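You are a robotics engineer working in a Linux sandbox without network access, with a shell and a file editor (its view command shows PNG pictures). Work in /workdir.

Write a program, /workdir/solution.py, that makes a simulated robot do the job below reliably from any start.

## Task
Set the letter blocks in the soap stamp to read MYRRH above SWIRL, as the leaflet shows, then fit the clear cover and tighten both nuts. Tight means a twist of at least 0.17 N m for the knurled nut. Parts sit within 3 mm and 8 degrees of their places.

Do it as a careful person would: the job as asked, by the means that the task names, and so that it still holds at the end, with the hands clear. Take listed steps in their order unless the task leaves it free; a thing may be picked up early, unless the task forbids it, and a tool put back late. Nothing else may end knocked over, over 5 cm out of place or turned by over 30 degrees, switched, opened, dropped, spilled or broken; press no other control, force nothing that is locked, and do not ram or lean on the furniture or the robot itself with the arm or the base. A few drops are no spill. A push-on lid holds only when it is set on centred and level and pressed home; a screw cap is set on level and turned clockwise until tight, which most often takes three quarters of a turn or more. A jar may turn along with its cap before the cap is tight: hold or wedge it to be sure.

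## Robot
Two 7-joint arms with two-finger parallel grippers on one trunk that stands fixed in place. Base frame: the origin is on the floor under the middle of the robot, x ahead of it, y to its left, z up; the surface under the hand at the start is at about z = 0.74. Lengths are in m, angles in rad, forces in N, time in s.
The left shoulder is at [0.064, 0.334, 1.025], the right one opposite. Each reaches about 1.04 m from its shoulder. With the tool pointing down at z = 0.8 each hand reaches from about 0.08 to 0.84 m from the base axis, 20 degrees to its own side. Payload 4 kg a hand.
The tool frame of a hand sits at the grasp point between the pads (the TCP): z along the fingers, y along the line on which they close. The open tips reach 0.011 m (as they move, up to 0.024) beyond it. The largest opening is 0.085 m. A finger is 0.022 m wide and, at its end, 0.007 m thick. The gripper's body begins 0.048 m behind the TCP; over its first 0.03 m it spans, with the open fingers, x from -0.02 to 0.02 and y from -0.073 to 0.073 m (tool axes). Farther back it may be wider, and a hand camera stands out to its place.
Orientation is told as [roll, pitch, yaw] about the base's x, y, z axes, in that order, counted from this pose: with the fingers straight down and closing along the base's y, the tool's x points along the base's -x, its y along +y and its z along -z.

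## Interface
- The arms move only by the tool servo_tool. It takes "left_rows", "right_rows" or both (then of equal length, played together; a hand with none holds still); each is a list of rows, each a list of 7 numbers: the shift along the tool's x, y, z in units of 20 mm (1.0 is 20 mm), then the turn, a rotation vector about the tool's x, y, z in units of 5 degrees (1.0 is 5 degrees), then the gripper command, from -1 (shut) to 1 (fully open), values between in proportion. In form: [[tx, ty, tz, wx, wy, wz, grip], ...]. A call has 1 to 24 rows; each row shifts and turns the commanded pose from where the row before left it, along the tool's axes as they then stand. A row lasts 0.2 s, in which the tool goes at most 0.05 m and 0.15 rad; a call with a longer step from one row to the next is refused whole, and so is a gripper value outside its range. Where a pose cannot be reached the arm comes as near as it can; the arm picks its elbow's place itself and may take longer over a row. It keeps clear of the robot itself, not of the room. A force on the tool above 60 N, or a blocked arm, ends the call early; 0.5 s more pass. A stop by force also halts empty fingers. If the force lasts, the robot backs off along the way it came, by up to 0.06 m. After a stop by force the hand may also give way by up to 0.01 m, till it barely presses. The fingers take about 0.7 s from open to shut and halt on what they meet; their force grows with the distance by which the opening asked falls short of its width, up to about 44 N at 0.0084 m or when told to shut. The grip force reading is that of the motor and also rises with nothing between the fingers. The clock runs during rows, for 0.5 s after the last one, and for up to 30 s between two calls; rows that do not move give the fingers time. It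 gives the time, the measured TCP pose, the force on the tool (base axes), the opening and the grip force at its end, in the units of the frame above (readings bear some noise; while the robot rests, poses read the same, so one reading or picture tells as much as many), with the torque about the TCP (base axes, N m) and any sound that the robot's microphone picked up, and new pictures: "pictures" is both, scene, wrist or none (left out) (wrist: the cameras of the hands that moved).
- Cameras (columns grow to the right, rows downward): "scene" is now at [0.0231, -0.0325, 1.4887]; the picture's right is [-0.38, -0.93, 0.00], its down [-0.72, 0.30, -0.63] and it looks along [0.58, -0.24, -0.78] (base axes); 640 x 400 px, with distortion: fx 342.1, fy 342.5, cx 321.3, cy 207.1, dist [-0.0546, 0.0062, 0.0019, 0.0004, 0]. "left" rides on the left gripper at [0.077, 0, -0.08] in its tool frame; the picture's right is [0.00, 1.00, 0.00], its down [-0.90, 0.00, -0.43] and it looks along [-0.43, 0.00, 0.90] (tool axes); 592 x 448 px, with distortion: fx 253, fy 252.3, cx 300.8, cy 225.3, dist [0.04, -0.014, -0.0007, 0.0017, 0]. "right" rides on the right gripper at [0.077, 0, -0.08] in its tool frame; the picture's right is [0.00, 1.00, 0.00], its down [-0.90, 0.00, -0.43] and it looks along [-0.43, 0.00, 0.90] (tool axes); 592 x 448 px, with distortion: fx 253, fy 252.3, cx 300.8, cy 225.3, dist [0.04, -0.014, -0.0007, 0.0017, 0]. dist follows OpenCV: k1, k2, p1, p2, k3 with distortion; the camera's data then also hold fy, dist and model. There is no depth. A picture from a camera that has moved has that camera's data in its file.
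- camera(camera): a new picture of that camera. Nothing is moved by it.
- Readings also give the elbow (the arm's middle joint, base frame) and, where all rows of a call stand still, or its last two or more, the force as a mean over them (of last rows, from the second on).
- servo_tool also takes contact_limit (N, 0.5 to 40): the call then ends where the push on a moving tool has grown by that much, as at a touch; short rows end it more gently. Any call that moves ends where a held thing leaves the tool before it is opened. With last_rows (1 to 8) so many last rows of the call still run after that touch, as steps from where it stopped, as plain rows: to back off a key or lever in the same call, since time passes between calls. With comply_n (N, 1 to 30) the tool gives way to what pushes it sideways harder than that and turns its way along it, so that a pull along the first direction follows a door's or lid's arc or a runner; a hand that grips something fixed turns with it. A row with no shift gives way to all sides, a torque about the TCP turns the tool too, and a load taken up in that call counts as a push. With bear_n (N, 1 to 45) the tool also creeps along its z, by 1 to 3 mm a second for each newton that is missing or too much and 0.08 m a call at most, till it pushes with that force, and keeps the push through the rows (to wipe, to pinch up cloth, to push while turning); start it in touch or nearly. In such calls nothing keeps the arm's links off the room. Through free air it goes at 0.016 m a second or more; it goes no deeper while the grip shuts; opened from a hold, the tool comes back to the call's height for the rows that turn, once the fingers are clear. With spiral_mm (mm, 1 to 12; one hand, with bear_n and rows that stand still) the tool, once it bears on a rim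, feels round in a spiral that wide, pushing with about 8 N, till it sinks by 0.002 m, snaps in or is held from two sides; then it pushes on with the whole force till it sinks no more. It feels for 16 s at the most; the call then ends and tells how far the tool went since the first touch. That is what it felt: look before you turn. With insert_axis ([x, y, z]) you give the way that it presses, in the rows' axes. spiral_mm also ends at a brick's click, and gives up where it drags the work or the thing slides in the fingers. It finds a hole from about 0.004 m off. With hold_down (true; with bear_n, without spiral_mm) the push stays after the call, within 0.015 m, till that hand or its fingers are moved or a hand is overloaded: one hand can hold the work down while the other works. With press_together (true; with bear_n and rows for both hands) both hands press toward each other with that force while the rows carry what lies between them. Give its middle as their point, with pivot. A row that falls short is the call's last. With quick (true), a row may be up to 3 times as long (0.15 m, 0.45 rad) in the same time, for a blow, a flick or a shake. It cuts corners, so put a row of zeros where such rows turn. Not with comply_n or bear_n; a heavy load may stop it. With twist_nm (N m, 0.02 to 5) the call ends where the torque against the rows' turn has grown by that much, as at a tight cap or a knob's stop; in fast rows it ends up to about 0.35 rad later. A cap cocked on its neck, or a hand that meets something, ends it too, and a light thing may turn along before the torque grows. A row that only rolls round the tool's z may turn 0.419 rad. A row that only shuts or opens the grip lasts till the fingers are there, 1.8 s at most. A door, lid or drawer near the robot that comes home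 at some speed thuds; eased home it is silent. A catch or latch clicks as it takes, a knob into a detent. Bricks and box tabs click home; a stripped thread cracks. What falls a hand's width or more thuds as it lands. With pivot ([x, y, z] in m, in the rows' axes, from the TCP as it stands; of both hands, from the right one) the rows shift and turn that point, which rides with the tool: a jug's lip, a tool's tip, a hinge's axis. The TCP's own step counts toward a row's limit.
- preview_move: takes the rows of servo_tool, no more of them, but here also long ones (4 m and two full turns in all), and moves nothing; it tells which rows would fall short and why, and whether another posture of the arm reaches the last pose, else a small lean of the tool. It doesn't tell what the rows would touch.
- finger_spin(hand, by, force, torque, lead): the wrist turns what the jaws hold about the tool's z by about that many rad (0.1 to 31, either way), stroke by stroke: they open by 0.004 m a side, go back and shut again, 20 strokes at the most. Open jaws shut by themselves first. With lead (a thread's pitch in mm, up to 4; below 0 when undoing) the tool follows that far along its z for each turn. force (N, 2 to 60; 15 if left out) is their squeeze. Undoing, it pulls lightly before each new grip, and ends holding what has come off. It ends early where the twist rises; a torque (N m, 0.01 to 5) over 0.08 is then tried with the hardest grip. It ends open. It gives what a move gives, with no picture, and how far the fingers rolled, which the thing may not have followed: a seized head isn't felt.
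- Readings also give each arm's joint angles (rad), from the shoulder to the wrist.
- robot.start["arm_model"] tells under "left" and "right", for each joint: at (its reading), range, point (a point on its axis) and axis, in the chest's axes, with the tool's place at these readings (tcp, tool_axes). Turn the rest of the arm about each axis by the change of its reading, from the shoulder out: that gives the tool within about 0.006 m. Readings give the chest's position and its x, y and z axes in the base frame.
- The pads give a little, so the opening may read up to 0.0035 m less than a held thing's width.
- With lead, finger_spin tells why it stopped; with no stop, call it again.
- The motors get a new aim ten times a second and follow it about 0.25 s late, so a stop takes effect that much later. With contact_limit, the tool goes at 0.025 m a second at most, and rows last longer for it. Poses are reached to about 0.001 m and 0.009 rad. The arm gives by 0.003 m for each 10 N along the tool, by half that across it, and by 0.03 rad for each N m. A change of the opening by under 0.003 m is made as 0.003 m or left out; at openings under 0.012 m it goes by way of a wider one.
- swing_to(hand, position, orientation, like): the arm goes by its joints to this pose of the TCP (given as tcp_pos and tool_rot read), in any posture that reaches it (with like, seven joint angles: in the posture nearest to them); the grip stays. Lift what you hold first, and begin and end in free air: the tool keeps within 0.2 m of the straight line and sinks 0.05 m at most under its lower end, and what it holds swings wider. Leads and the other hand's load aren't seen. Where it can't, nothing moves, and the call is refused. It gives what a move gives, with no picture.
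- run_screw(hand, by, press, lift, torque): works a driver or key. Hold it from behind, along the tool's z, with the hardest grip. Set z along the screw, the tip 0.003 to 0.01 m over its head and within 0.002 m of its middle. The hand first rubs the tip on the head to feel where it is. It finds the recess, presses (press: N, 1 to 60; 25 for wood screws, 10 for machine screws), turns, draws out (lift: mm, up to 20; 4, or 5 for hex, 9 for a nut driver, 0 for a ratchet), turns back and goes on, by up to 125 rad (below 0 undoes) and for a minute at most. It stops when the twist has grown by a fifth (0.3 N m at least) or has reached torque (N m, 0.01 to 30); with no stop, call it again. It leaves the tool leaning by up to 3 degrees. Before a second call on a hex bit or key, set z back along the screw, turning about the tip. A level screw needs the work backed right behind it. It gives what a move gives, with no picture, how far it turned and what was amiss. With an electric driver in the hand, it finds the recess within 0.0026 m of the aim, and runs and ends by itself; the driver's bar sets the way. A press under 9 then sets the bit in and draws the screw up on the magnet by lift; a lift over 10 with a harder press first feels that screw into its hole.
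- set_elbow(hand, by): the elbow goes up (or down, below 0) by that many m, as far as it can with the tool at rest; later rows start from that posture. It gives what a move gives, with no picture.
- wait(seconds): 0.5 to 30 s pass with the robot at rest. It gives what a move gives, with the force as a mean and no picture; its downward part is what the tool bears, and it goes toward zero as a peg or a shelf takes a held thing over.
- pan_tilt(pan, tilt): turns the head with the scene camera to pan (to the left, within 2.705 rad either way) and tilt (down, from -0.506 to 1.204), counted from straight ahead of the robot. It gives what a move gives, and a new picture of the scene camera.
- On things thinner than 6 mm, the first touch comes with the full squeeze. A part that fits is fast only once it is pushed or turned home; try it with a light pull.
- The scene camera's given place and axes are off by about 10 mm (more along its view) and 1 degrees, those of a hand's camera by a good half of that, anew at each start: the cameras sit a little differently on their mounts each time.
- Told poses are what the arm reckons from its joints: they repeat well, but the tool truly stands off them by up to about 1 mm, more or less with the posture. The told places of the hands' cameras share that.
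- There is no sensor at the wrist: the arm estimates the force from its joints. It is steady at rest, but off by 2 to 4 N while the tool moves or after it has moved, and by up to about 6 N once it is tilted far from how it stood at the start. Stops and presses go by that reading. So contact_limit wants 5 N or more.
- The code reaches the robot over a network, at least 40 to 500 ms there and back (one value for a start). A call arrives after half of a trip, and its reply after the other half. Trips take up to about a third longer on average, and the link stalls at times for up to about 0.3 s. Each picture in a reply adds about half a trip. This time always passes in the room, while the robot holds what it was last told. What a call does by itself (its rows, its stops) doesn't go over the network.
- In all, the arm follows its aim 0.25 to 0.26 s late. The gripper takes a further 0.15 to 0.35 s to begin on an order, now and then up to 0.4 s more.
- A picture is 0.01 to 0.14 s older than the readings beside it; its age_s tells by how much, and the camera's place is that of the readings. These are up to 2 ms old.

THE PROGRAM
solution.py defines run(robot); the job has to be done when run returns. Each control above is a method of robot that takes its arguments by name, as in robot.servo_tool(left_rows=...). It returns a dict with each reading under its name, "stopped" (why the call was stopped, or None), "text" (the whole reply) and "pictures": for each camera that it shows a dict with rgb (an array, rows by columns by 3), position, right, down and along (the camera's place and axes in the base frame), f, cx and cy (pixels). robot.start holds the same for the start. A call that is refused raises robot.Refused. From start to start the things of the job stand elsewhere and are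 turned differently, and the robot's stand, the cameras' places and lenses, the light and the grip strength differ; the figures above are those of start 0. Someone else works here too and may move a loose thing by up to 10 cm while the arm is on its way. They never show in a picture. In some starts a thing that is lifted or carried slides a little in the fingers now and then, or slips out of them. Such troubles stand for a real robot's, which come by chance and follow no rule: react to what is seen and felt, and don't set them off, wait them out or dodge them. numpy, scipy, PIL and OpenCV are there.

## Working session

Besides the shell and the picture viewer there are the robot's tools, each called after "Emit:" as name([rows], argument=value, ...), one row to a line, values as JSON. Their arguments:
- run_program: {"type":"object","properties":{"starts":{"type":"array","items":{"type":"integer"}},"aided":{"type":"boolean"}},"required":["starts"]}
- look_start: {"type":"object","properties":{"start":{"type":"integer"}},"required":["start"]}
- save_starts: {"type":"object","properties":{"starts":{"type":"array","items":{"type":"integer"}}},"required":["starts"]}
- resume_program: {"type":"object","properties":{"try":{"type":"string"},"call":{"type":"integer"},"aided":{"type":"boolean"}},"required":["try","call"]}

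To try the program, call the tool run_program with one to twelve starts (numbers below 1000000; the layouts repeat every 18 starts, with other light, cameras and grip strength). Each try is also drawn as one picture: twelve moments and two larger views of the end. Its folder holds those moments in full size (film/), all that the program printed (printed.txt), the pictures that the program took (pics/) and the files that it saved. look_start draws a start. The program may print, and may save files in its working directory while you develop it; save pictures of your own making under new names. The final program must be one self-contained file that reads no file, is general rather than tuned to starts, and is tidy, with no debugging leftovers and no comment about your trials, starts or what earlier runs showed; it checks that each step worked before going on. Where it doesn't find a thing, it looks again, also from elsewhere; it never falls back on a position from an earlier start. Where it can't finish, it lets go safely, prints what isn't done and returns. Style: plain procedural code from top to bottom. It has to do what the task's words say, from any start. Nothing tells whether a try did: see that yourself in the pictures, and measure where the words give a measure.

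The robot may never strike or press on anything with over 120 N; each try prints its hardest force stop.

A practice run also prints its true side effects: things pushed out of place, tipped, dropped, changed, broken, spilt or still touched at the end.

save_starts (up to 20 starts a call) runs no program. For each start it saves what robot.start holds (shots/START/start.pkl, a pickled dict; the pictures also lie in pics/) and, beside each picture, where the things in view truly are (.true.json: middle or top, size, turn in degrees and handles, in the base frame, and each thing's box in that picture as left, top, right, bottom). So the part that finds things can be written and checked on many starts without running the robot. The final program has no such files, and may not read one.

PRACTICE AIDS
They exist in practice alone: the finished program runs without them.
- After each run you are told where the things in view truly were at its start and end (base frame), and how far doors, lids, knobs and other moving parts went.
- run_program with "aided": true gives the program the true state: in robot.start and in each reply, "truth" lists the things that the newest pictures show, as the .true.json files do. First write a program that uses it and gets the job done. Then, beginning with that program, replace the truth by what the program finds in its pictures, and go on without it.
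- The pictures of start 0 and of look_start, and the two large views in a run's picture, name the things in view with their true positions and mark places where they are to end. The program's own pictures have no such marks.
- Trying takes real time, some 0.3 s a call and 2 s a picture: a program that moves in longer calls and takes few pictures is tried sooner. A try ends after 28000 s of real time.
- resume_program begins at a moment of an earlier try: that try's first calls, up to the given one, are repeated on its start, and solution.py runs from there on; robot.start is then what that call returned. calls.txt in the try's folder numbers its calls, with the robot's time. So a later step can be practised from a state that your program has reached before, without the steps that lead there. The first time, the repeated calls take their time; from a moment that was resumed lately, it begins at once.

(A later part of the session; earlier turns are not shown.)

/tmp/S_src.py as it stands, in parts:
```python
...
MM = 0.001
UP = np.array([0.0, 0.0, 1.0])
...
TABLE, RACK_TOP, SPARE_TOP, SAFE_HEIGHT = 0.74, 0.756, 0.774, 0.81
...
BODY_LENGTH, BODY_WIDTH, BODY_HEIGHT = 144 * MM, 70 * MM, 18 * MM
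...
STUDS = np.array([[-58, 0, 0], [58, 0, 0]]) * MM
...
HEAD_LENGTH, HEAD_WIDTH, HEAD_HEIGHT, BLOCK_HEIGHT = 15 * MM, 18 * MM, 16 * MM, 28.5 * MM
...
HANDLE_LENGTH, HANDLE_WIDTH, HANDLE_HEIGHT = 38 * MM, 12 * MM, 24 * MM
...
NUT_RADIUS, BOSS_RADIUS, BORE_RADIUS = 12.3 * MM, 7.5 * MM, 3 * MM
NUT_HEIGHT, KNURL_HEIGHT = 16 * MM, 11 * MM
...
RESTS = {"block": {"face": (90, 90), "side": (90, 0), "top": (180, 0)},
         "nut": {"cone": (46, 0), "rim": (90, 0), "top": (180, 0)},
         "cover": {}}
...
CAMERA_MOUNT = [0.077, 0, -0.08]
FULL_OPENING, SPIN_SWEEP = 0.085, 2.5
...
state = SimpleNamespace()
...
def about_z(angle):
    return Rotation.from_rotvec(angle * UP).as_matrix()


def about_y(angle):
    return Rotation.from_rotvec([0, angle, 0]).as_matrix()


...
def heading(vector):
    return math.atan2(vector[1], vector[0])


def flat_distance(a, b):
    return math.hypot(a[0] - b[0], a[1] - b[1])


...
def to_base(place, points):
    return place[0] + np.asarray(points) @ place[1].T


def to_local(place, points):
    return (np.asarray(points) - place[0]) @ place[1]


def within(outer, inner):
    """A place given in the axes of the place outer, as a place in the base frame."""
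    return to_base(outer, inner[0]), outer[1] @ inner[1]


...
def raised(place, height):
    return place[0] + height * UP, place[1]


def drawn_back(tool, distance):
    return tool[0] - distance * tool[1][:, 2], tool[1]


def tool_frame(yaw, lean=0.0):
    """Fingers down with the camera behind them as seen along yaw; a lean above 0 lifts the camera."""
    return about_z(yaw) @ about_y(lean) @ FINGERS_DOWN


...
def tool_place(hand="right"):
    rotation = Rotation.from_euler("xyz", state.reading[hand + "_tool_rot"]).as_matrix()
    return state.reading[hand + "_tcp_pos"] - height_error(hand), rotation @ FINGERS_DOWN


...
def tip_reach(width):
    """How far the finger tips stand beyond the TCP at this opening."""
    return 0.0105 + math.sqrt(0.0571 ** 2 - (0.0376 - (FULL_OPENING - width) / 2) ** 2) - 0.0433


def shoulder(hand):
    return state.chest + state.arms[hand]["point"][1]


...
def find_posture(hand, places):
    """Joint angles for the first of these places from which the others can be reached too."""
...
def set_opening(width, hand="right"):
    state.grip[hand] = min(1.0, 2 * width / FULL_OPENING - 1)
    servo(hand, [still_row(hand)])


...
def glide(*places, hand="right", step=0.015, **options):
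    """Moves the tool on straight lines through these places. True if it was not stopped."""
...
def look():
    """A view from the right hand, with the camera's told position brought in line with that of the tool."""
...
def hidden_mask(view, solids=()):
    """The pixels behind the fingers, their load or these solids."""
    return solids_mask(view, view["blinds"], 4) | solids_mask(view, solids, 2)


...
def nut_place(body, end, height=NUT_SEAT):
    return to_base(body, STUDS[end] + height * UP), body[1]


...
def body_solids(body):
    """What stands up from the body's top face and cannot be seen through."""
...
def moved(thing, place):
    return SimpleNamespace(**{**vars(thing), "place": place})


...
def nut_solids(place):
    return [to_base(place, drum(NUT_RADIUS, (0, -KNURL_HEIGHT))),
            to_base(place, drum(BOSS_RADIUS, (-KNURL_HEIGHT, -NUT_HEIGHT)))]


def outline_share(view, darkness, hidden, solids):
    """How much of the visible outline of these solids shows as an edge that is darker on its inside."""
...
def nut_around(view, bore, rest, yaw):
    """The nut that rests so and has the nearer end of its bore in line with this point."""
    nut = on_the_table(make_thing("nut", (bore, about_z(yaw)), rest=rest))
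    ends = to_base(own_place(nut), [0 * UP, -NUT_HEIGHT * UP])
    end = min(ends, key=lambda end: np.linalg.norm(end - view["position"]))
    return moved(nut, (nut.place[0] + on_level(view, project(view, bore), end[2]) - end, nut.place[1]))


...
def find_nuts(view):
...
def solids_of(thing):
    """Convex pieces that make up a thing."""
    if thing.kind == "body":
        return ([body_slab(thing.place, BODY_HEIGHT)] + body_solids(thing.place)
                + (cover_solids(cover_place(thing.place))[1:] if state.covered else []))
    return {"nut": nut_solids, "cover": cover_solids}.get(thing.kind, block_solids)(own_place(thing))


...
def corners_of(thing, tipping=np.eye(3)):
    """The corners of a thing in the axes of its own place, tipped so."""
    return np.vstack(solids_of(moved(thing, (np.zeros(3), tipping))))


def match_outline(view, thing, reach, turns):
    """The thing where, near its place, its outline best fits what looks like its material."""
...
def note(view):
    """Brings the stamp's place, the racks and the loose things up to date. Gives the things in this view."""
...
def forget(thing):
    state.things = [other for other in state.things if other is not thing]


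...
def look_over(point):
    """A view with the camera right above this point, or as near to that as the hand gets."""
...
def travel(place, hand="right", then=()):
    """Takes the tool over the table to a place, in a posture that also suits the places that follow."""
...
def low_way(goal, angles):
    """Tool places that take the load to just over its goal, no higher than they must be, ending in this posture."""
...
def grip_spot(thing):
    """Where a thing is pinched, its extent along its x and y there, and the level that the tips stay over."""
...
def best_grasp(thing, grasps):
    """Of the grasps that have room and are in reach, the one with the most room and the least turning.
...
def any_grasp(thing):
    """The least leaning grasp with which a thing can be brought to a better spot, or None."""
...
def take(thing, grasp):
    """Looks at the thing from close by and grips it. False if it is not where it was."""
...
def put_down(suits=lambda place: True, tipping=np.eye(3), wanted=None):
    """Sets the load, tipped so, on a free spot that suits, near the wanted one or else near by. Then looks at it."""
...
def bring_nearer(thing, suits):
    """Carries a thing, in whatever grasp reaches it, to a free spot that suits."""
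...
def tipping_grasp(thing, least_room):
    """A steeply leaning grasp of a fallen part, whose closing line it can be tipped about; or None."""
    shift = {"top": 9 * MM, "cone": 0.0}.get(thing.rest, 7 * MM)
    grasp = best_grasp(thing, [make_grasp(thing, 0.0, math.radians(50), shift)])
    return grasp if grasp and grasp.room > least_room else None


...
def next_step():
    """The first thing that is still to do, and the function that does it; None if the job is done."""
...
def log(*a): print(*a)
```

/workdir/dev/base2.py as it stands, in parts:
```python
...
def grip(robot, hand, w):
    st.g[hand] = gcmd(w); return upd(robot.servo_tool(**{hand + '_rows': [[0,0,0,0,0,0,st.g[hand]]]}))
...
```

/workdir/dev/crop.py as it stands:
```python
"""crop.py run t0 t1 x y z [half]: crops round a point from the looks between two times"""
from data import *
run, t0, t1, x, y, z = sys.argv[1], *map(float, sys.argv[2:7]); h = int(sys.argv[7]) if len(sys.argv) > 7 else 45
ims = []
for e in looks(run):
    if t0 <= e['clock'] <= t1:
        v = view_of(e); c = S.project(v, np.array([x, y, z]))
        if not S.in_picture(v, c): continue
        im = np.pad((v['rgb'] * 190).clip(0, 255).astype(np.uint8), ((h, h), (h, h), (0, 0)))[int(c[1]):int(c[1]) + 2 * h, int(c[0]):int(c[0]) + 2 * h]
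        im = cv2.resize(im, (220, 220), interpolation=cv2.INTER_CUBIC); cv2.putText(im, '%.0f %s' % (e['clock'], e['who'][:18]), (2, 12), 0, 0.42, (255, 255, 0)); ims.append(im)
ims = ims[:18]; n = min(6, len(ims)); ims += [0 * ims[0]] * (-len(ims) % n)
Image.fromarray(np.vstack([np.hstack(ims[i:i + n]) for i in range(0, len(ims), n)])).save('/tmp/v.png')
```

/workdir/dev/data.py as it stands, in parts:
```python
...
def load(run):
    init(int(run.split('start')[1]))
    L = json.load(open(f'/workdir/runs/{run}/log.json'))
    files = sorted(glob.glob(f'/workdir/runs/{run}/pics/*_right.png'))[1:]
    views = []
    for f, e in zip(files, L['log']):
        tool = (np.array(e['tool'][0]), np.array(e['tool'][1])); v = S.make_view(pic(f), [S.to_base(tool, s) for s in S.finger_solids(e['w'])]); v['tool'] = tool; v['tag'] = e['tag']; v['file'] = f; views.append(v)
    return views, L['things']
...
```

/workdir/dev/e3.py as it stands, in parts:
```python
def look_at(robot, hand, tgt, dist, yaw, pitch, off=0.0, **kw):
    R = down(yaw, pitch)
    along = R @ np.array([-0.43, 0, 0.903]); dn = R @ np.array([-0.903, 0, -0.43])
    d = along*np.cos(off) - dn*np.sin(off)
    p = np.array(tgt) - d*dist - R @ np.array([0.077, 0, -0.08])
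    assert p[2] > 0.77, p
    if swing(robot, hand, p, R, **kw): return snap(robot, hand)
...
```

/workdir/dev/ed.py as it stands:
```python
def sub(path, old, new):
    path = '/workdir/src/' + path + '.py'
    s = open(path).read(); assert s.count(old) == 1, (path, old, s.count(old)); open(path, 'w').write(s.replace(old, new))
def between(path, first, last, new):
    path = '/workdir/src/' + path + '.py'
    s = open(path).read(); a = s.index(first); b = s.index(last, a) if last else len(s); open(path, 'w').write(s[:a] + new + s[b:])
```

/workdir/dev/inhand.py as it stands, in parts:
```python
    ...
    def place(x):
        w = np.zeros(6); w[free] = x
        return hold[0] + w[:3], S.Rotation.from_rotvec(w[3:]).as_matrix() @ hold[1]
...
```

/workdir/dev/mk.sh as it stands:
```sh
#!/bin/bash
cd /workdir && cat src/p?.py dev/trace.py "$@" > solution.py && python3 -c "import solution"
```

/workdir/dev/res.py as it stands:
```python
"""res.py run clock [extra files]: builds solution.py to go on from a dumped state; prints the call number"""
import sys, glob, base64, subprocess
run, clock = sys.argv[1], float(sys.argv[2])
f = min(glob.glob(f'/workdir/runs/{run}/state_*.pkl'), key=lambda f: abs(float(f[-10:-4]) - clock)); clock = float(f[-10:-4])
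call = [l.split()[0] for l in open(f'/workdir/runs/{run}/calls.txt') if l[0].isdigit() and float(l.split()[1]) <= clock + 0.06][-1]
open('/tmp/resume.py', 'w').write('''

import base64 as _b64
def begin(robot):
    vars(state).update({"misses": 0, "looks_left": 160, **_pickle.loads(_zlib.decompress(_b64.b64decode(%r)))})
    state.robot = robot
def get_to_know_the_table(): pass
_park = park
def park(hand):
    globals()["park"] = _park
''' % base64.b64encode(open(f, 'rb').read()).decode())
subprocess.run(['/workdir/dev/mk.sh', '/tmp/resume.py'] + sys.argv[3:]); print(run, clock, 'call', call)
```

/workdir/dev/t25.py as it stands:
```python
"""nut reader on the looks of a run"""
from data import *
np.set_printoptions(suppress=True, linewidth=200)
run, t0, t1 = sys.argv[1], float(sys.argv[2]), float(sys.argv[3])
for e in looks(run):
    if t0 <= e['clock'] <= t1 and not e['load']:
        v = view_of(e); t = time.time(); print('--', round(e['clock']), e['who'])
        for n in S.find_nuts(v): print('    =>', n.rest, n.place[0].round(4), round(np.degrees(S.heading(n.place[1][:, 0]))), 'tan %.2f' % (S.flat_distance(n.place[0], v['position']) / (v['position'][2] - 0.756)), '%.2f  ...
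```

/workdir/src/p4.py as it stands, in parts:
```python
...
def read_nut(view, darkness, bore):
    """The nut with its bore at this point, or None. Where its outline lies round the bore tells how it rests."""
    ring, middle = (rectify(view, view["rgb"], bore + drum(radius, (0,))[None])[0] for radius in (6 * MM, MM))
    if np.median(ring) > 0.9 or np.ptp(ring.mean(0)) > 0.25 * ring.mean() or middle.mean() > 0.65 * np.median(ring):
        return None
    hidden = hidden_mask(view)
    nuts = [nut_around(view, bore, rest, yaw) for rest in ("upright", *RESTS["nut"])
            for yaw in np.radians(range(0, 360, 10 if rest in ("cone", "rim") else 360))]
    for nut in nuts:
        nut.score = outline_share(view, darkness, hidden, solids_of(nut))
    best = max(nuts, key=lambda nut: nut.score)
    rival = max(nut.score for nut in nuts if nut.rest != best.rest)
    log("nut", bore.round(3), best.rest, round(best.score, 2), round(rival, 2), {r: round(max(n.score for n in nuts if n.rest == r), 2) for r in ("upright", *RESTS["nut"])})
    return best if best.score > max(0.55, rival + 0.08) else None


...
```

```bash
cd /workdir/dev; sed -i 's/{r: round(max(n.score for n in nuts if n.rest == r), 2) for r/{r: round(float(max(n.score for n in nuts if n.rest == r)), 2) for r/' ../src/p4.py; python3 t25.py 032_start17 430 2000 2>&1 | cut -c1-170 | grep -v "'upright': 0\.[0-2].*'cone': 0\.[0-3]" | head -90
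```

```text
-- 432 fit_cover<inner
-- 436 take<inner
-- 453 look_over<put_down
nut [ 0.357 -0.141  0.756] cone 0.47 0.43 {'upright': 0.43, 'cone': 0.47, 'rim': 0.09, 'top': 0.4}
nut [ 0.464 -0.438  0.756] upright 0.95 0.56 {'upright': 0.95, 'cone': 0.56, 'rim': 0.25, 'top': 0.54}
    => upright [ 0.4639 -0.438   0.756 ] 0 tan 1.03 0.15 s
-- 460 take<inner
nut [ 0.358 -0.138  0.756] upright 0.96 0.45 {'upright': 0.96, 'cone': 0.39, 'rim': 0.19, 'top': 0.45}
    => upright [ 0.3577 -0.1382  0.756 ] 0 tan 0.47 0.07 s
-- 478 look_over<do_the_job
nut [ 0.465 -0.438  0.756] upright 0.99 0.5 {'upright': 0.99, 'cone': 0.5, 'rim': 0.18, 'top': 0.47}
nut [ 0.438 -0.302  0.756] cone 0.96 0.4 {'upright': 0.31, 'cone': 0.96, 'rim': 0.4, 'top': 0.33}
    => upright [ 0.4646 -0.4385  0.756 ] 0 tan 0.59 0.15 s
    => cone [ 0.4407 -0.3042  0.7527] 140 tan 0.15 0.15 s
-- 484 look_over<search
nut [ 0.437 -0.301  0.756] cone 0.93 0.48 {'upright': 0.48, 'cone': 0.93, 'rim': 0.32, 'top': 0.38}
nut [ 0.464 -0.438  0.756] upright 0.98 0.58 {'upright': 0.98, 'cone': 0.58, 'rim': 0.21, 'top': 0.54}
    => upright [ 0.4639 -0.4382  0.756 ] 0 tan 1.03 0.15 s
    => cone [ 0.4399 -0.3038  0.7527] 140 tan 0.38 0.15 s
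-- 492 take<inner
nut [ 0.465 -0.438  0.756] upright 0.87 0.5 {'upright': 0.87, 'cone': 0.49, 'rim': 0.18, 'top': 0.5}
nut [ 0.438 -0.301  0.756] cone 0.64 0.36 {'upright': 0.29, 'cone': 0.64, 'rim': 0.36, 'top': 0.24}
    => upright [ 0.4649 -0.4379  0.756 ] 0 tan 0.96 0.14 s
    => cone [ 0.4412 -0.3033  0.7527] 150 tan 0.44 0.14 s
-- 494 look_over<raise_up
nut [ 0.464 -0.438  0.756] upright 0.94 0.6 {'upright': 0.94, 'cone': 0.6, 'rim': 0.19, 'top': 0.49}
nut [ 0.437 -0.302  0.756] cone 0.97 0.55 {'upright': 0.36, 'cone': 0.97, 'rim': 0.55, 'top': 0.37}
    => cone [ 0.4405 -0.3044  0.7527] 140 tan 0.03 0.14 s
    => upright [ 0.4643 -0.4383  0.756 ] 0 tan 0.75 0.14 s
-- 498 take<inner
nut [ 0.465 -0.438  0.756] upright 0.85 0.53 {'upright': 0.85, 'cone': 0.53, 'rim': 0.18, 'top': 0.52}
nut [ 0.437 -0.301  0.756] cone 0.64 0.39 {'upright': 0.29, 'cone': 0.64, 'rim': 0.39, 'top': 0.24}
    => upright [ 0.4648 -0.438   0.756 ] 0 tan 0.96 0.13 s
    => cone [ 0.441  -0.3032  0.7527] 150 tan 0.45 0.14 s
-- 501 look_over<raise_up
nut [ 0.464 -0.438  0.756] upright 0.96 0.61 {'upright': 0.96, 'cone': 0.61, 'rim': 0.18, 'top': 0.46}
nut [ 0.437 -0.301  0.756] cone 0.99 0.58 {'upright': 0.33, 'cone': 0.99, 'rim': 0.58, 'top': 0.34}
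    => cone [ 0.4405 -0.304   0.7527] 140 tan 0.03 0.14 s
    => upright [ 0.4642 -0.4381  0.756 ] 0 tan 0.74 0.14 s
-- 511 take<inner
nut [ 0.437 -0.301  0.756] cone 0.9 0.55 {'upright': 0.3, 'cone': 0.9, 'rim': 0.55, 'top': 0.26}
    => cone [ 0.4404 -0.3034  0.7527] 140 tan 0.07 0.09 s
-- 525 look_over<do_the_job
nut [ 0.464 -0.438  0.756] upright 0.97 0.59 {'upright': 0.97, 'cone': 0.59, 'rim': 0.18, 'top': 0.46}
nut [ 0.438 -0.301  0.756] cone 0.98 0.56 {'upright': 0.35, 'cone': 0.98, 'rim': 0.56, 'top': 0.34}
    => cone [ 0.4406 -0.3039  0.7527] 140 tan 0.04 0.14 s
    => upright [ 0.4643 -0.4381  0.756 ] 0 tan 0.75 0.14 s
-- 531 look_over<search
nut [ 0.437 -0.301  0.756] cone 0.87 0.44 {'upright': 0.44, 'cone': 0.87, 'rim': 0.32, 'top': 0.29}
nut [ 0.464 -0.438  0.756] upright 0.97 0.59 {'upright': 0.97, 'cone': 0.59, 'rim': 0.21, 'top': 0.54}
    => upright [ 0.4639 -0.4382  0.756 ] 0 tan 1.03 0.14 s
    => cone [ 0.4398 -0.3039  0.7527] 140 tan 0.38 0.14 s
-- 537 search<inner
nut [ 0.465 -0.438  0.756] upright 1.0 0.6 {'upright': 1.0, 'cone': 0.54, 'rim': 0.2, 'top': 0.6}
    => upright [ 0.4648 -0.4376  0.756 ] 0 tan 0.54 0.10 s
-- 549 take<inner
nut [ 0.437 -0.301  0.756] cone 0.8 0.38 {'upright': 0.19, 'cone': 0.8, 'rim': 0.38, 'top': 0.14}
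nut [ 0.464 -0.439  0.756] upright 0.92 0.51 {'upright': 0.92, 'cone': 0.44, 'rim': 0.18, 'top': 0.51}
    => upright [ 0.4639 -0.4386  0.756 ] 0 tan 1.10 0.14 s
    => cone [ 0.44   -0.3037  0.7527] 140 tan 0.49 0.14 s
-- 612 look_over<do_the_job
nut [ 0.41  -0.361  0.756] top 1.0 0.69 {'upright': 0.69, 'cone': 0.38, 'rim': 0.22, 'top': 1.0}
nut [ 0.465 -0.439  0.756] upright 0.96 0.64 {'upright': 0.96, 'cone': 0.64, 'rim': 0.18, 'top': 0.53}
    => top [ 0.4096 -0.3614  0.7455] 0 tan 0.27 0.15 s
    => upright [ 0.4646 -0.4386  0.756 ] 0 tan 0.78 0.15 s
-- 615 look_over<search
nut [ 0.409 -0.361  0.756] top 0.95 0.75 {'upright': 0.53, 'cone': 0.75, 'rim': 0.17, 'top': 0.95}
nut [ 0.464 -0.438  0.756] upright 0.97 0.57 {'upright': 0.97, 'cone': 0.57, 'rim': 0.2, 'top': 0.56}
    => upright [ 0.464  -0.4384  0.756 ] 0 tan 1.04 0.15 s
    => top [ 0.4092 -0.3612  0.7455] 0 tan 0.54 0.15 s
-- 619 take<inner
nut [ 0.409 -0.361  0.756] top 1.0 0.63 {'upright': 0.45, 'cone': 0.63, 'rim': 0.17, 'top': 1.0}
    => top [ 0.4094 -0.3608  0.7455] 0 tan 0.46 0.09 s
-- 625 look_over<raise_up
nut [ 0.465 -0.439  0.756] upright 0.94 0.51 {'upright': 0.94, 'cone': 0.51, 'rim': 0.19, 'top': 0.48}
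nut [ 0.41  -0.362  0.756] upright 0.87 0.81 {'upright': 0.87, 'cone': 0.29, 'rim': 0.19, 'top': 0.81}
    => upright [ 0.4648 -0.439   0.756 ] 0 tan 0.56 0.14 s
-- 633 take<inner
nut [ 0.464 -0.44   0.756] upright 0.91 0.33 {'upright': 0.91, 'cone': 0.33, 'rim': 0.17, 'top': 0.3}
nut [ 0.409 -0.362  0.756] top 0.95 0.58 {'upright': 0.48, 'cone': 0.58, 'rim': 0.16, 'top': 0.95}
    => top [ 0.4094 -0.3619  0.7455] 0 tan 0.46 0.18 s
    => upright [ 0.4645 -0.4395  0.756 ] 0 tan 0.35 0.18 s
-- 796 look_over<do_the_job
nut [ 0.464 -0.438  0.756] upright 0.95 0.62 {'upright': 0.95, 'cone': 0.62, 'rim': 0.17, 'top': 0.56}
    => upright [ 0.4644 -0.4384  0.756 ] 0 tan 0.78 0.11 s
-- 798 look_over<search
nut [ 0.464 -0.438  0.756] upright 0.96 0.58 {'upright': 0.96, 'cone': 0.58, 'rim': 0.19, 'top': 0.56}
    => upright [ 0.4639 -0.4382  0.756 ] 0 tan 1.04 0.14 s
-- 804 search<inner
nut [ 0.465 -0.437  0.756] upright 1.0 0.67 {'upright': 1.0, 'cone': 0.57, 'rim': 0.21, 'top': 0.67}
```

```bash
cd /workdir/dev; python3 - <<'E'
from ed import sub, between
between('p4', '    hidden = hidden_mask(view)\n    nuts = [nut_around', 'def find_nuts', '''    hidden = hidden_mask(view)
    nuts = [nut_around(view, bore, rest, yaw) for rest in ("upright", *RESTS["nut"])
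            for yaw in turns_round(36 if rest in ("cone", "rim") else 1)]
    for nut in nuts:
        nut.score = outline_share(view, darkness, hidden, solids_of(nut)) + 0.1 * (nut.rest == "upright")
    best = max(nuts, key=lambda nut: nut.score)
    best.score > 0.5 and log("nut", bore.round(3), best.rest, {r: round(float(max(n.score for n in nuts if n.rest == r)), 2) for r in ("upright", *RESTS["nut"])})
    return best if best.score > 0.6 and best.rest != "rim" else None


''')
sub('p4', '''    """The nut with its bore at this point, or None. Where its outline lies round the bore tells how it rests."""
''', '''    """The nut with its bore at this point, or None. Where its outline lies round the bore tells how it rests.

    A nut on its rim is left to find_fallen, since a shadow can look like its bore.
    """
''')
sub('p1', '''def wrap(angle):''', '''def turns_round(count):
    return np.arange(count) * 2 * math.pi / count


def wrap(angle):''')
sub('p1', '''    angles = np.arange(sides) * 2 * math.pi / sides
    return np.array([[radius * math.cos(a), radius * math.sin(a), z] for a in angles for z in zs])''',
'''    return np.array([[radius * math.cos(a), radius * math.sin(a), z] for a in turns_round(sides) for z in zs])''')
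between('p6', 'def grip_spot', 'def watch_place', '''def grip_spot(thing, turn):
    """Where a thing is pinched, in axes turned so; its width there; and the level that the tips stay over."""
    if thing.rest != "upright":
        corners = corners_of(thing, about_z(-turn))
        low, high = corners.min(0), corners.max(0)
        return (low + high) / 2 * [1, 1, 0], high[1] - low[1], low[2]
    height, length, width, floor = {"block": (-5.5 * MM, HEAD_LENGTH, HEAD_WIDTH, -BLOCK_HEIGHT),
                                    "nut": (-5.5 * MM, 2 * NUT_RADIUS, 2 * NUT_RADIUS, -NUT_HEIGHT),
                                    "cover": (11.5 * MM, HANDLE_LENGTH, HANDLE_WIDTH, 0.0),
                                    "body": (-4 * MM, BODY_LENGTH, BODY_WIDTH, -BODY_HEIGHT)}[thing.kind]
    return height * UP, width if abs(math.sin(turn)) < 0.5 else length, floor


def make_grasp(thing, turn, lean, shift=0.0):
    """The grasp with the tool turned so against the thing, and shifted in the direction of that turn."""
    spot, width, floor = grip_spot(thing, turn)
    rotation = tool_frame(turn, lean)
    tip = about_z(turn) @ (spot + [shift, 0, 0]) + 5.5 * MM * rotation[:, 2]
    tip[2] = max(tip[2], floor + 2.5 * MM + 11 * MM * abs(math.sin(lean)))
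    tool = within(thing.place, drawn_back((tip, rotation), tip_reach(width)))
    return SimpleNamespace(tool=tool, width=width, lean=lean, turn=turn, shift=shift,
                           opening=min(FULL_OPENING, width + (15 if width > 0.05 else 11) * MM))


def upright_grasps(thing):
    """The grasps with which a thing can be fitted. A block is taken off its middle, away from its neighbour."""
    shifts = {"block": [4 * MM], "body": [0.0, 0.012, -0.012, 0.024, -0.024]}.get(thing.kind, [0.0])
    return [make_grasp(thing, turn, 0.0, shift * math.cos(turn))
            for shift in shifts for turn in turns_round(12 if thing.kind == "nut" else 2)]


''')
between('p6', 'def any_grasp', 'def seen_again', '''def any_grasp(thing):
    """A grasp with which a thing can be brought to a better spot, or None: the plainest one that has room."""
    counts = {"block": [4], "nut": [2, 12] if thing.rest in ("cone", "rim") else [12]}.get(thing.kind, [2])
    for least_room, count, lean in itertools.product((3 * MM, 0.0), counts, (0.0, 0.2, 0.35, 0.5, 0.65, 0.8)):
        grasps = [make_grasp(thing, turn, lean, shift) for turn in turns_round(count) for shift in (0, 5 * MM, -5 * MM)]
        grasp = best_grasp(thing, grasps, least_room)
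        if grasp:
            return grasp
    return None


''')
sub('p6', 'def best_grasp(thing, grasps):', 'def best_grasp(thing, grasps, least_room=0.0):')
sub('p6', 'if grasp.room > 0.5 * MM\n', 'if grasp.room > least_room + 0.5 * MM\n')
sub('p6', '''    if thing.rest != "upright" and match_outline(view, thing, 4 * MM, [0]).score > 0.6:
        return thing
''', '''    if (thing.rest != "upright" and match_outline(view, thing, 4 * MM, [0]).score > 0.6
            and all(flat_distance(nut.place[0], thing.place[0]) > 14 * MM for nut in find_nuts(view))):
        return thing
''')
sub('p6', 'for yaw in np.arange(12) * math.pi / 6]', 'for yaw in turns_round(12)]')
sub('p6', '''            state.lost_at = place[0]
            note(look_over(place[0]))
''', '''            state.lost_at = place[0]
            note(look_over(place[0], 0.06 * (thing.kind == "nut")))
''')
between('p6', 'def tipping_grasp', 'def rescue', '''def tipping_grasp(thing, least_room):
    """A steeply leaning grasp of a fallen part, whose closing line it can be tipped about; or None."""
    shift = 7 * MM if thing.rest not in ("top", "cone") else 9 * MM if thing.kind == "block" else 0.0
    turns = turns_round(1 if thing.rest != "top" else 4 if thing.kind == "block" else 12)
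    return best_grasp(thing, [make_grasp(thing, turn, math.radians(50), shift) for turn in turns], least_room)


def raise_up(thing):
    """One step toward standing a fallen part up: tips it over, or lays it where there is room for that."""
    forget(thing)
    for seen in note(look_over(thing.place[0], 0.06 * ((thing.kind, thing.rest) == ("nut", "top")))):
        if seen.kind == thing.kind and seen.rest != "upright" and flat_distance(seen.place[0], thing.place[0]) < 0.025:
            grasp = tipping_grasp(seen, 3 * MM)
            if grasp is None:
                bring_nearer(seen, lambda laid: tipping_grasp(laid, 10 * MM))
            elif take(seen, grasp):
                angle = math.radians(min(90, RESTS[seen.kind][seen.rest][0]))
                put_down(tipping=about_y(-angle) @ about_z(-grasp.turn))
            return


''')
sub('p7', 'math.pi * (1 - end), -0.6, STUDS[1 - end, 0])', 'math.pi * (1 - end), -0.6, STUDS[0, 0])')
between('p5', 'def look_over', 'def search', '''def look_over(point, aslant=0.0):
    """A view with the camera right above this point, or that far short of it, or as near to that as the hand gets."""
    toward = heading(shoulder("right") - point)
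    for short, lean, turn in itertools.product((aslant, aslant + 0.07), (0.2, 0.45), (0.0, 0.8, -0.8)):
        rotation = tool_frame(toward + turn, lean)
        camera = np.r_[point[:2], TABLE + 0.21] + short * about_z(toward)[:, 0]
        if travel((camera - rotation @ CAMERA_MOUNT, rotation)):
            break
    return look()


''')
E
grep -n "look_over" ../src/*.py | wc -l
```

```text
9
```

```bash
cd /workdir/dev; python3 - <<'E'
from ed import sub, between
sub('p6', '''            note(look_over(place[0], 0.06 * (thing.kind == "nut")))
''', '''            note(look_at(moved(thing, place)))
''')
sub('p6', '''note(look_over(thing.place[0], 0.06 * ((thing.kind, thing.rest) == ("nut", "top"))))''', 'note(look_at(thing))')
sub('p5', '''def search(have_it''', '''def look_at(thing):
    """A view of where this thing should be. A nut is seen aslant, which tells its top from its foot."""
    return look_over(thing.place[0], 0.06 if thing.kind == "nut" else 0.0)


def search(have_it''')
sub('p6', '''        known = [solid for thing in state.things if thing.kind != "cover" and thing.rest == "upright"
                 for solid in solids_of(thing)] + (body_solids(state.body) if kind == "block" else [])
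''', '''        known = [solid for thing in state.things if thing.kind != "cover" and thing.rest == "upright"
                 for solid in solids_of(thing)] + [nut_solids(nut_place(state.body, end))[0] for end in state.nutted]
        known += body_solids(state.body) if kind == "block" else []
''')
E
cat > /workdir/dev/drop.py <<'E'


# ---- forced drops (development only)
_carry = carry
_drops = Counter()
_rng = None


def carry(goal):
    global _rng
    if _rng is None:
        _rng = np.random.default_rng(SEED + int(abs(state.body[0][0]) * 1e5))
    kind = state.load.thing.kind
    key = (kind, next_step()[0])
    fitting = _sys._getframe(1).f_code.co_name == "<genexpr>" or kind == "body"
    if fitting and _drops[key] < DROPS.get(kind, (0,))[0] and _rng.random() < DROPS[kind][1]:
        angles = find_posture("right", [raised(goal, 0.065), goal])
        if angles is not None:
            _drops[key] += 1
            way = low_way(goal, angles)
            lo, hi = DROPS[kind][2]
            k = min(len(way) - 1, int(_rng.uniform(lo, hi) * len(way)))
            up = _rng.uniform(0, 0.012)
            way = [raised(p, up) for p in way]
            glide(*way[:k + 1], step=0.026)
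            load, state.load = state.load, None
            log("FORCED DROP", kind, tool_place()[0].round(3), "rel", (to_local(state.body, to_base(tool_place(), load.hold[0])) / MM).round())
            state.grip["right"] = min(1.0, 2 * (load.width + 0.005) / FULL_OPENING - 1)
            rest = (way[k + 1:k + 4] + [way[min(k + 3, len(way) - 1)]] * 4)[:4]
            glide(*rest, step=0.026)
            glide(raised(state.aim["right"], 0.03))
            state.load = load
            set_opening(0.0)
    return _carry(goal)
E
cat > /tmp/cfg.py <<'E'

SEED = 1
DROPS = {"nut": (3, 1.0, (0.1, 1.0))}
E
cd /workdir; ls runs/032_start*/state_* | awk -F/ '{print $2, $3}' | awk '{a[$1]=a[$1] " " substr($2,7,6)} END {for (k in a) print k, a[k]}' | sort | cut -c1-160; python3 dev/res.py 032_start17 432.4 /tmp/cfg.py dev/drop.py
```

```text
032_start10  0077.3 0143.6 0174.3 0210.5 0273.8 0308.6 0338.6 0371.6 0403.9 0436.9 0495.6 0531.0 0828.7
032_start11  0071.2 0133.5 0188.1 0213.1 0241.6 0276.6 0315.4 0358.5 0385.4 0440.3 0468.3 0499.2 0789.4
032_start12  0078.9 0111.7 0139.1 0163.0 0192.5 0227.0 0257.3 0301.9 0330.7 0379.7 0410.9 0436.9 0468.2 0789.2
032_start13  0077.3 0140.2 0168.2 0193.5 0220.8 0280.2 0314.9 0343.3 0369.8 0393.2 0423.5 0454.0 0486.9 0768.0
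032_start14  0070.3 0103.4 0127.2 0153.4 0182.1 0205.7 0239.8 0294.6 0323.4 0377.1 0425.4 0457.4 0760.2
032_start15  0069.3 0105.2 0134.3 0226.0 0252.4 0278.3 0317.1 0341.8 0364.4 0393.4 0418.3 0449.6 0777.7
032_start16  0069.7 0107.8 0135.4 0166.7 0192.2 0246.9 0273.4 0298.0 0327.9 0358.0 0411.6 0439.8 0729.8
032_start17  0070.1 0103.0 0154.1 0179.8 0210.8 0236.6 0261.7 0286.4 0314.9 0346.0 0378.1 0405.6 0432.4 0484.1 0537.3 0614.6 0804.5
032_start8  0071.9 0133.6 0160.1 0185.0 0210.8 0237.9 0265.3 0314.4 0370.6 0404.5 0436.1 0468.2 0774.6
032_start9  0074.6 0108.5 0137.5 0160.7 0185.7 0211.7 0241.5 0276.2 0307.5 0337.9 0363.0 0387.5 0417.7 0715.2
032_start17 432.4 call 224
```

Emit:
resume_program(try="032_start17", call=224)

```text
start 17: the program ran to its end; ended at 1846 s after 604 calls; force stops 0; side effects: none; picture: runs/033_start17/film.png
truly, at the start (base frame, m): stamp body middle [0.549, -0.294, 0.768], turned -99.0 degrees; letter m block middle [0.474, -0.075, 0.754], turned -93.0 degrees; letter y block middle [0.728, -0.659, 0.754], turned -99.0 degrees; letter r block middle [0.423, -0.316, 0.754], turned 114.0 degrees; letter r block middle [0.461, -0.641, 0.754], turned 8.0 degrees; letter h block middle [0.448, -0.235, 0.754], turned 157.0 degrees; letter s block middle [0.368, -0.459, 0.754], turned 6.0 degrees; letter w block middle [0.471, -0.346, 0.754], turned -80.0 degrees; letter i block middle [0.727, -0.418, 0.754], turned -175.0 degrees; letter r block middle [0.414, -0.176, 0.754], turned 22.0 degrees; letter l block middle [0.436, 0.023, 0.754], turned 92.0 degrees; stamp cover middle [0.69, -0.3, 0.755], turned -112.0 degrees; knurled nut middle [0.357, -0.139, 0.748], turned 80.0 degrees; knurled nut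 middle [0.466, -0.439, 0.748], turned -171.0 degrees; letter u block middle [0.56, -0.482, 0.759], turned -90.0 degrees; spacer ring middle [0.491, 0.113, 0.745], turned -90.0 degrees
truly, at the end (base frame, m): stamp body middle [0.386, -0.217, 0.768], turned 83.0 degrees; letter m block middle [0.365, -0.247, 0.76], turned 83.0 degrees; letter y block middle [0.367, -0.231, 0.76], turned 83.0 degrees; letter r block middle [0.369, -0.214, 0.76], turned 83.0 degrees; letter r block middle [0.406, -0.202, 0.76], turned 83.0 degrees; letter h block middle [0.373, -0.182, 0.76], turned 83.0 degrees; letter s block middle [0.4, -0.251, 0.76], turned 83.0 degrees; letter w block middle [0.402, -0.235, 0.76], turned 83.0 degrees; letter i block middle [0.404, -0.218, 0.76], turned 83.0 degrees; letter r block middle [0.371, -0.198, 0.76], turned 83.0 degrees; letter l block middle [0.408, -0.186, 0.76], turned 83.0 degrees; stamp cover middle [0.386, -0.217, 0.79], turned 83.0 degrees; knurled nut middle [0.393, -0.159, 0.791], turned -84.0 degrees; knurled nut middle [0.399, -0.358, 0.753], turned -174.0 degrees; letter t block middle [0.56, -0.436, 0.759], turned -90.0 degrees; letter u block middle [0.56, -0.482, 0.759], turned -90.0 degrees
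470 Trying again to tighten nut 1: the part slipped out of the fingers.
494 Trying again to tighten nut 1: the part slipped out of the fingers.
586 Trying again to tighten nut 1: the part slipped out of the fingers.
918 Trying again to tighten nut 2: the part slipped out of the fingers.
1054 Trying again to tighten nut 2: the fingers did not close on the part as they should.
1135 Trying again to tighten nut 2: the fingers did not close on the part as they should.
1437 Trying again to tighten nut 2: the fingers did not close on the part as they should.
1560 Trying again to tighten nut 2: the part slipped out of the fingers.
1685 Trying again to tighten nut 2: the part slipped out of the fingers.
1714 Trying again to tighten nut 2: the fingers did not close on the part as they should.
1834 Trying again to tighten nut 2: the fingers did not close on the part as they should.
1834 Not done, as it could not tighten nut 2. Still to do: tighten nut 2, and the steps after it.
```

```bash
cd /workdir; grep -v "refit\|spin\|carried" runs/033_start17/trace.txt | cut -c1-150 | awk '!($2=="nut" && $0 ~ /0.46[0-9] +-0.4[34]/)' | head -150
```

```text
  432.4 >tighten_nut 
  432.4 >move_stamp (1, 'body  upright [ 0.549  -0.2945  0.758 ] -101 s1.00')
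  432.4 >take body  upright [ 0.549  -0.2945  0.758 ] -101 s1.00 turn 0.00 lean 0.00 room 0.076
  440.9 >put_down body
  453.0 >take nut  upright [ 0.3571 -0.1365  0.756 ] 0 s0.99 turn 4.19 lean 0.00 room 0.014
  459.1 nut [ 0.357 -0.138  0.756] upright {'upright': 1.06, 'cone': 0.39, 'rim': 0.17, 'top': 0.42}
  465.8 FORCED DROP nut [ 0.392 -0.133  0.786] rel [-127.    7.   16.]
  469.8 Trying again to tighten nut 1: the part slipped out of the fingers.
  473.2 nut [ 0.395 -0.134  0.756] upright {'upright': 0.99, 'cone': 0.32, 'rim': 0.21, 'top': 0.77}
  473.2 >search ('find_stamp', array([ 0.385, -0.26 ,  0.758]))
  478.9 >tighten_nut 
  478.9 >move_stamp (1, 'body  upright [ 0.3864 -0.2599  0.758 ] -90 s1.00')
  478.9 >take nut  upright [ 0.395  -0.1341  0.756 ] 0 s0.99 turn 4.19 lean 0.00 room 0.018
  484.6 nut [ 0.395 -0.134  0.756] upright {'upright': 1.08, 'cone': 0.4, 'rim': 0.19, 'top': 0.46}
  489.6 STOPPED stopped in row 17 (right hand): the held thing left the tool; the commanded pose is now the measured one [0.4495, -0.2411, 0.7944]
  493.5 Trying again to tighten nut 1: the part slipped out of the fingers.
  498.3 >search ('find_stamp', array([ 0.386, -0.26 ,  0.758]))
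  504.1 >tighten_nut 
  504.1 >search ('gather', array([ 0.45 , -0.241,  0.794]))
  510.0 >raise_up nut  rim [ 0.4538 -0.2387  0.7523] -79 s0.85
  513.4 >take nut  rim [ 0.4535 -0.2392  0.7523] -80 s0.81 turn 4.71 lean 0.00 room 0.010
  518.5 nut [ 0.458 -0.23   0.756] rim {'upright': 0.22, 'cone': 0.29, 'rim': 0.53, 'top': 0.12}
  523.8 >put_down nut
  533.3 >raise_up nut  rim [ 0.4631 -0.2536  0.7523] -65 s0.83
  535.4 >take nut  rim [ 0.4635 -0.2539  0.7523] -65 s0.83 turn 0.00 lean 0.87 room 0.004
  552.3 >put_down nut
  570.1 nut [ 0.464 -0.28   0.756] upright {'upright': 1.07, 'cone': 0.42, 'rim': 0.21, 'top': 0.45}
  570.1 >move_stamp (1, 'body  upright [ 0.3861 -0.2602  0.758 ] -90 s1.00')
  570.1 >take nut  upright [ 0.4641 -0.2797  0.756 ] 0 s1.07 turn 3.14 lean 0.00 room 0.028
  574.9 nut [ 0.465 -0.279  0.756] upright {'upright': 0.84, 'cone': 0.44, 'rim': 0.15, 'top': 0.34}
  581.6 FORCED DROP nut [ 0.454 -0.296  0.784] rel [35. 68. 13.]
  585.7 Trying again to tighten nut 1: the part slipped out of the fingers.
  590.3 nut [ 0.451 -0.301  0.756] upright {'upright': 0.67, 'cone': 0.25, 'rim': 0.17, 'top': 0.26}
  590.3 >search ('find_stamp', array([ 0.386, -0.26 ,  0.758]))
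  596.3 nut [ 0.438 -0.298  0.756] rim {'upright': 0.17, 'cone': 0.2, 'rim': 0.66, 'top': 0.11}
  596.3 nut [ 0.451 -0.301  0.756] upright {'upright': 1.08, 'cone': 0.41, 'rim': 0.19, 'top': 0.52}
  596.3 >tighten_nut 
  596.3 >move_stamp (1, 'body  upright [ 0.3863 -0.2602  0.758 ] -90 s1.00')
  596.3 >take nut  upright [ 0.4508 -0.3014  0.756 ] 0 s1.08 turn 3.14 lean 0.00 room 0.015
  604.2 nut [ 0.452 -0.301  0.756] upright {'upright': 0.62, 'cone': 0.38, 'rim': 0.15, 'top': 0.3}
  625.8 left 0.0699 [1.1, 0.6, 4.5] 42.5
  627.1 above [-0.5 -0.  -0.4]
  629.3 down [-0.  -0.3  4.3] [-0.6, -0.1, 0.7]
  871.7 >tighten_nut 
  871.7 >move_stamp (0, 'body  upright [ 0.3872 -0.2598  0.758 ] -90 s1.00')
  871.7 >take body  upright [ 0.3872 -0.2598  0.758 ] -90 s1.00 turn 3.14 lean 0.00 room 0.107
  881.9 >put_down body
  896.8 >take nut  upright [ 0.4651 -0.4378  0.756 ] 0 s0.96 turn 3.67 lean 0.00 room 0.045
  913.1 FORCED DROP nut [ 0.381 -0.334  0.788] rel [-114.    4.   18.]
  917.8 Trying again to tighten nut 2: the part slipped out of the fingers.
  927.4 >search ('find_stamp', array([ 0.385, -0.22 ,  0.758]))
  938.5 >tighten_nut 
  938.5 >raise_up nut  rim [ 0.3779 -0.3073  0.7523] 88 s0.93
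  938.5 >take nut  rim [ 0.3854 -0.3116  0.7523] -92 s0.85 turn 0.00 lean 0.00 room 0.009
  954.0 >put_down nut
  962.6 nut [ 0.374 -0.358  0.756] rim {'upright': 0.26, 'cone': 0.41, 'rim': 0.96, 'top': 0.1}
  962.6 >raise_up nut  rim [ 0.3796 -0.3623  0.7523] 149 s0.95
  962.6 >take nut  rim [ 0.3797 -0.3623  0.7523] 150 s0.94 turn 3.14 lean 0.00 room 0.026
  966.9 nut [ 0.374 -0.359  0.756] rim {'upright': 0.26, 'cone': 0.4, 'rim': 0.97, 'top': 0.1}
  972.4 >put_down nut
  985.2 >raise_up nut  rim [ 0.3869 -0.3617  0.7523] 1 s0.96
  985.2 >take nut  rim [ 0.387  -0.3617  0.7523] -1 s0.95 turn 3.14 lean 0.00 room 0.019
  998.2 >put_down nut
 1005.8 >raise_up nut  top [ 0.3862 -0.3561  0.7455] -25 s0.93
 1005.8 >take nut  top [ 0.3862 -0.3563  0.7455] 167 s0.93 turn 5.76 lean 0.00 room 0.022
 1015.0 >put_down nut
 1021.4 >raise_up nut  top [ 0.3861 -0.3591  0.7455] 3 s0.91
 1021.4 >take nut  top [ 0.3862 -0.3591  0.7455] -38 s0.92 turn 3.14 lean 0.00 room 0.023
 1030.0 >put_down nut
 1036.5 >raise_up nut  top [ 0.3868 -0.358   0.7455] 104 s0.92
 1036.5 >take nut  top [ 0.3868 -0.3581  0.7455] 7 s0.92 turn 0.00 lean 0.87 room 0.014
 1053.7 Trying again to tighten nut 2: the fingers did not close on the part as they should.
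 1071.4 >search ('find_stamp', array([ 0.387, -0.215,  0.758]))
 1077.8 nut [ 0.368 -0.35   0.756] rim {'upright': 0.41, 'cone': 0.26, 'rim': 0.91, 'top': 0.1}
 1081.5 >tighten_nut 
 1081.5 >raise_up nut  rim [ 0.3695 -0.3601  0.7523] 125 s0.97
 1081.5 >rescue ('nut', 0.0, array([ 0.38681055, -0.35810678,  0.7455    ]))
 1109.5 >put_down nut
 1116.1 >raise_up nut  top [ 0.381  -0.3602  0.7455] 86 s0.90
 1116.1 >take nut  top [ 0.3811 -0.3602  0.7455] -109 s0.90 turn 1.57 lean 0.87 room 0.032
 1135.4 Trying again to tighten nut 2: the fingers did not close on the part as they should.
 1143.9 >search ('find_stamp', array([ 0.387, -0.215,  0.758]))
 1150.2 nut [ 0.383 -0.349  0.756] rim {'upright': 0.42, 'cone': 0.23, 'rim': 0.98, 'top': 0.09}
 1153.9 >tighten_nut 
 1153.9 >raise_up nut  rim [ 0.3804 -0.3596  0.7523] 43 s0.97
 1153.9 >rescue ('nut', 0.0, array([ 0.38105838, -0.36022395,  0.7455    ]))
 1162.6 >rescue ('nut', 2.356194490192345, array([ 0.38105838, -0.36022395,  0.7455    ]))
 1163.8 >rescue ('nut', 4.71238898038469, array([ 0.38105838, -0.36022395,  0.7455    ]))
 1165.0 >rescue ('nut', 7.0685834705770345, array([ 0.38105838, -0.36022395,  0.7455    ]))
 1166.2 >search ('gather', array([ 0.381, -0.36 ,  0.745]))
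 1209.7 >raise_up nut  rim [ 0.3818 -0.3635  0.7523] -125 s0.74
 1209.7 >take nut  rim [ 0.3818 -0.3635  0.7523] -125 s0.73 turn 0.00 lean 0.00 room 0.035
 1215.9 nut [ 0.386 -0.358  0.756] rim {'upright': 0.36, 'cone': 0.57, 'rim': 0.62, 'top': 0.18}
 1220.9 >put_down nut
 1230.3 >raise_up nut  cone [ 0.3838 -0.3649  0.7527] -8 s0.97
 1230.3 >take nut  cone [ 0.3838 -0.3649  0.7527] -7 s0.97 turn 0.00 lean 0.00 room 0.021
 1254.8 >put_down nut
 1272.6 >rescue ('nut', 4.71238898038469, array([ 0.385     , -0.36      ,  0.75268896]))
 1304.8 >put_down nut
 1311.0 >rescue ('nut', 7.0685834705770345, array([ 0.385, -0.36 ,  0.756]))
 1323.6 >search ('gather', array([ 0.385, -0.36 ,  0.756]))
 1367.3 >raise_up nut  rim [ 0.3946 -0.3591  0.7523] -52 s0.80
 1367.3 >take nut  rim [ 0.3946 -0.3591  0.7523] -52 s0.80 turn 3.14 lean 0.00 room 0.028
 1379.1 >put_down nut
 1386.0 >raise_up nut  top [ 0.3831 -0.3593  0.7455] -160 s0.90
 1386.0 >take nut  top [ 0.3832 -0.3594  0.7455] -162 s0.90 turn 5.24 lean 0.00 room 0.025
 1395.2 >put_down nut
 1401.8 >raise_up nut  rim [ 0.3891 -0.3611  0.7523] 5 s0.89
 1401.8 >take nut  rim [ 0.3891 -0.3612  0.7523] 4 s0.89 turn 3.14 lean 0.00 room 0.019
 1411.8 >put_down nut
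 1419.4 >raise_up nut  top [ 0.3821 -0.3565  0.7455] -160 s0.93
 1419.4 >take nut  top [ 0.3821 -0.3564  0.7455] -57 s0.93 turn 1.05 lean 0.87 room 0.016
 1436.9 Trying again to tighten nut 2: the fingers did not close on the part as they should.
 1454.2 >search ('find_stamp', array([ 0.385, -0.215,  0.758]))
 1461.3 nut [ 0.372 -0.346  0.756] rim {'upright': 0.28, 'cone': 0.31, 'rim': 0.91, 'top': 0.08}
 1461.3 nut [ 0.372 -0.347  0.756] rim {'upright': 0.45, 'cone': 0.25, 'rim': 0.98, 'top': 0.09}
 1465.0 >tighten_nut 
 1465.0 >raise_up nut  rim [ 0.373  -0.358   0.7523] 125 s0.97
 1465.0 >rescue ('nut', 0.0, array([ 0.3820839 , -0.35644503,  0.7455    ]))
 1474.0 >rescue ('nut', 2.356194490192345, array([ 0.3820839 , -0.35644503,  0.7455    ]))
 1488.8 >put_down nut
 1495.2 nut [ 0.388 -0.356  0.756] rim {'upright': 0.36, 'cone': 0.54, 'rim': 0.57, 'top': 0.16}
 1495.2 >raise_up nut  cone [ 0.3849 -0.3617  0.7527] -81 s0.96
 1495.2 nut [ 0.387 -0.356  0.756] cone {'upright': 0.31, 'cone': 0.56, 'rim': 0.49, 'top': 0.14}
 1495.2 >take nut  rim [ 0.3851 -0.3613  0.7523] -81 s0.96 turn 0.00 lean 0.00 room 0.048
 1505.2 >put_down nut
 1512.8 >raise_up nut  cone [ 0.3872 -0.3611  0.7527] -31 s0.98
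 1512.8 >take nut  cone [ 0.3871 -0.3612  0.7527] -30 s0.98 turn 0.00 lean 0.87 room 0.040
 1527.2 >put_down nut
 1534.9 nut [ 0.407 -0.362  0.756] top {'upright': 0.58, 'cone': 0.69, 'rim': 0.17, 'top': 0.73}
 1534.9 >raise_up nut  top [ 0.4066 -0.3617  0.7455] 0 s0.73
 1534.9 nut [ 0.406 -0.362  0.756] top {'upright': 0.64, 'cone': 0.58, 'rim': 0.19, 'top': 0.71}
 1534.9 >take nut  top [ 0.4064 -0.3618  0.7455] 0 s0.71 turn 5.76 lean 0.87 room 0.030
 1550.0 >put_down nut
 1550.0 high carry
 1557.4 STOPPED stopped (right hand): the held thing left the tool; the commanded pose is now the measured one [0.474, -0.3385, 0.9369]
 1559.8 Trying again to tighten nut 2: the part slipped out of the fingers.
 1564.1 >search ('find_stamp', array([ 0.387, -0.214,  0.758]))
 1570.5 >tighten_nut 
 1570.5 >search ('gather', array([ 0.474, -0.338,  0.936]))
 1621.7 nut [ 0.253 -0.438  0.756] upright {'upright': 1.08, 'cone': 0.71, 'rim': 0.23, 'top': 0.7}
 1621.7 >move_stamp (0, 'body  upright [ 0.3861 -0.2149  0.758 ] 82 s1.00')
 1621.7 >take nut  upright [ 0.2535 -0.4376  0.756 ] 0 s1.08 turn 5.24 lean 0.20 room 0.118
 1633.9 nut [ 0.253 -0.438  0.756] upright {'upright': 1.1, 'cone': 0.31, 'rim': 0.33, 'top': 0.82}
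 1638.8 >put_down nut
 1647.3 nut [ 0.385 -0.439  0.756] upright {'upright': 1.09, 'cone': 0.34, 'rim': 0.3, 'top': 0.7}
 1647.3 >take nut  upright [ 0.3853 -0.4394  0.756 ] 0 s1.09 turn 5.24 lean 0.00 room 0.079
 1666.9 nut [ 0.385 -0.439  0.756] upright {'upright': 1.1, 'cone': 0.36, 'rim': 0.21, 'top': 0.5}
 1680.7 FORCED DROP nut [ 0.371 -0.298  0.831] rel [-84.   5.  61.]
 1684.7 Trying again to tighten nut 2: the part slipped out of the fingers.
```

```bash
cd /workdir/dev; python3 crop.py 033_start17 925 1140 0.383 -0.35 0.752 70
```

```text
(no output)
```

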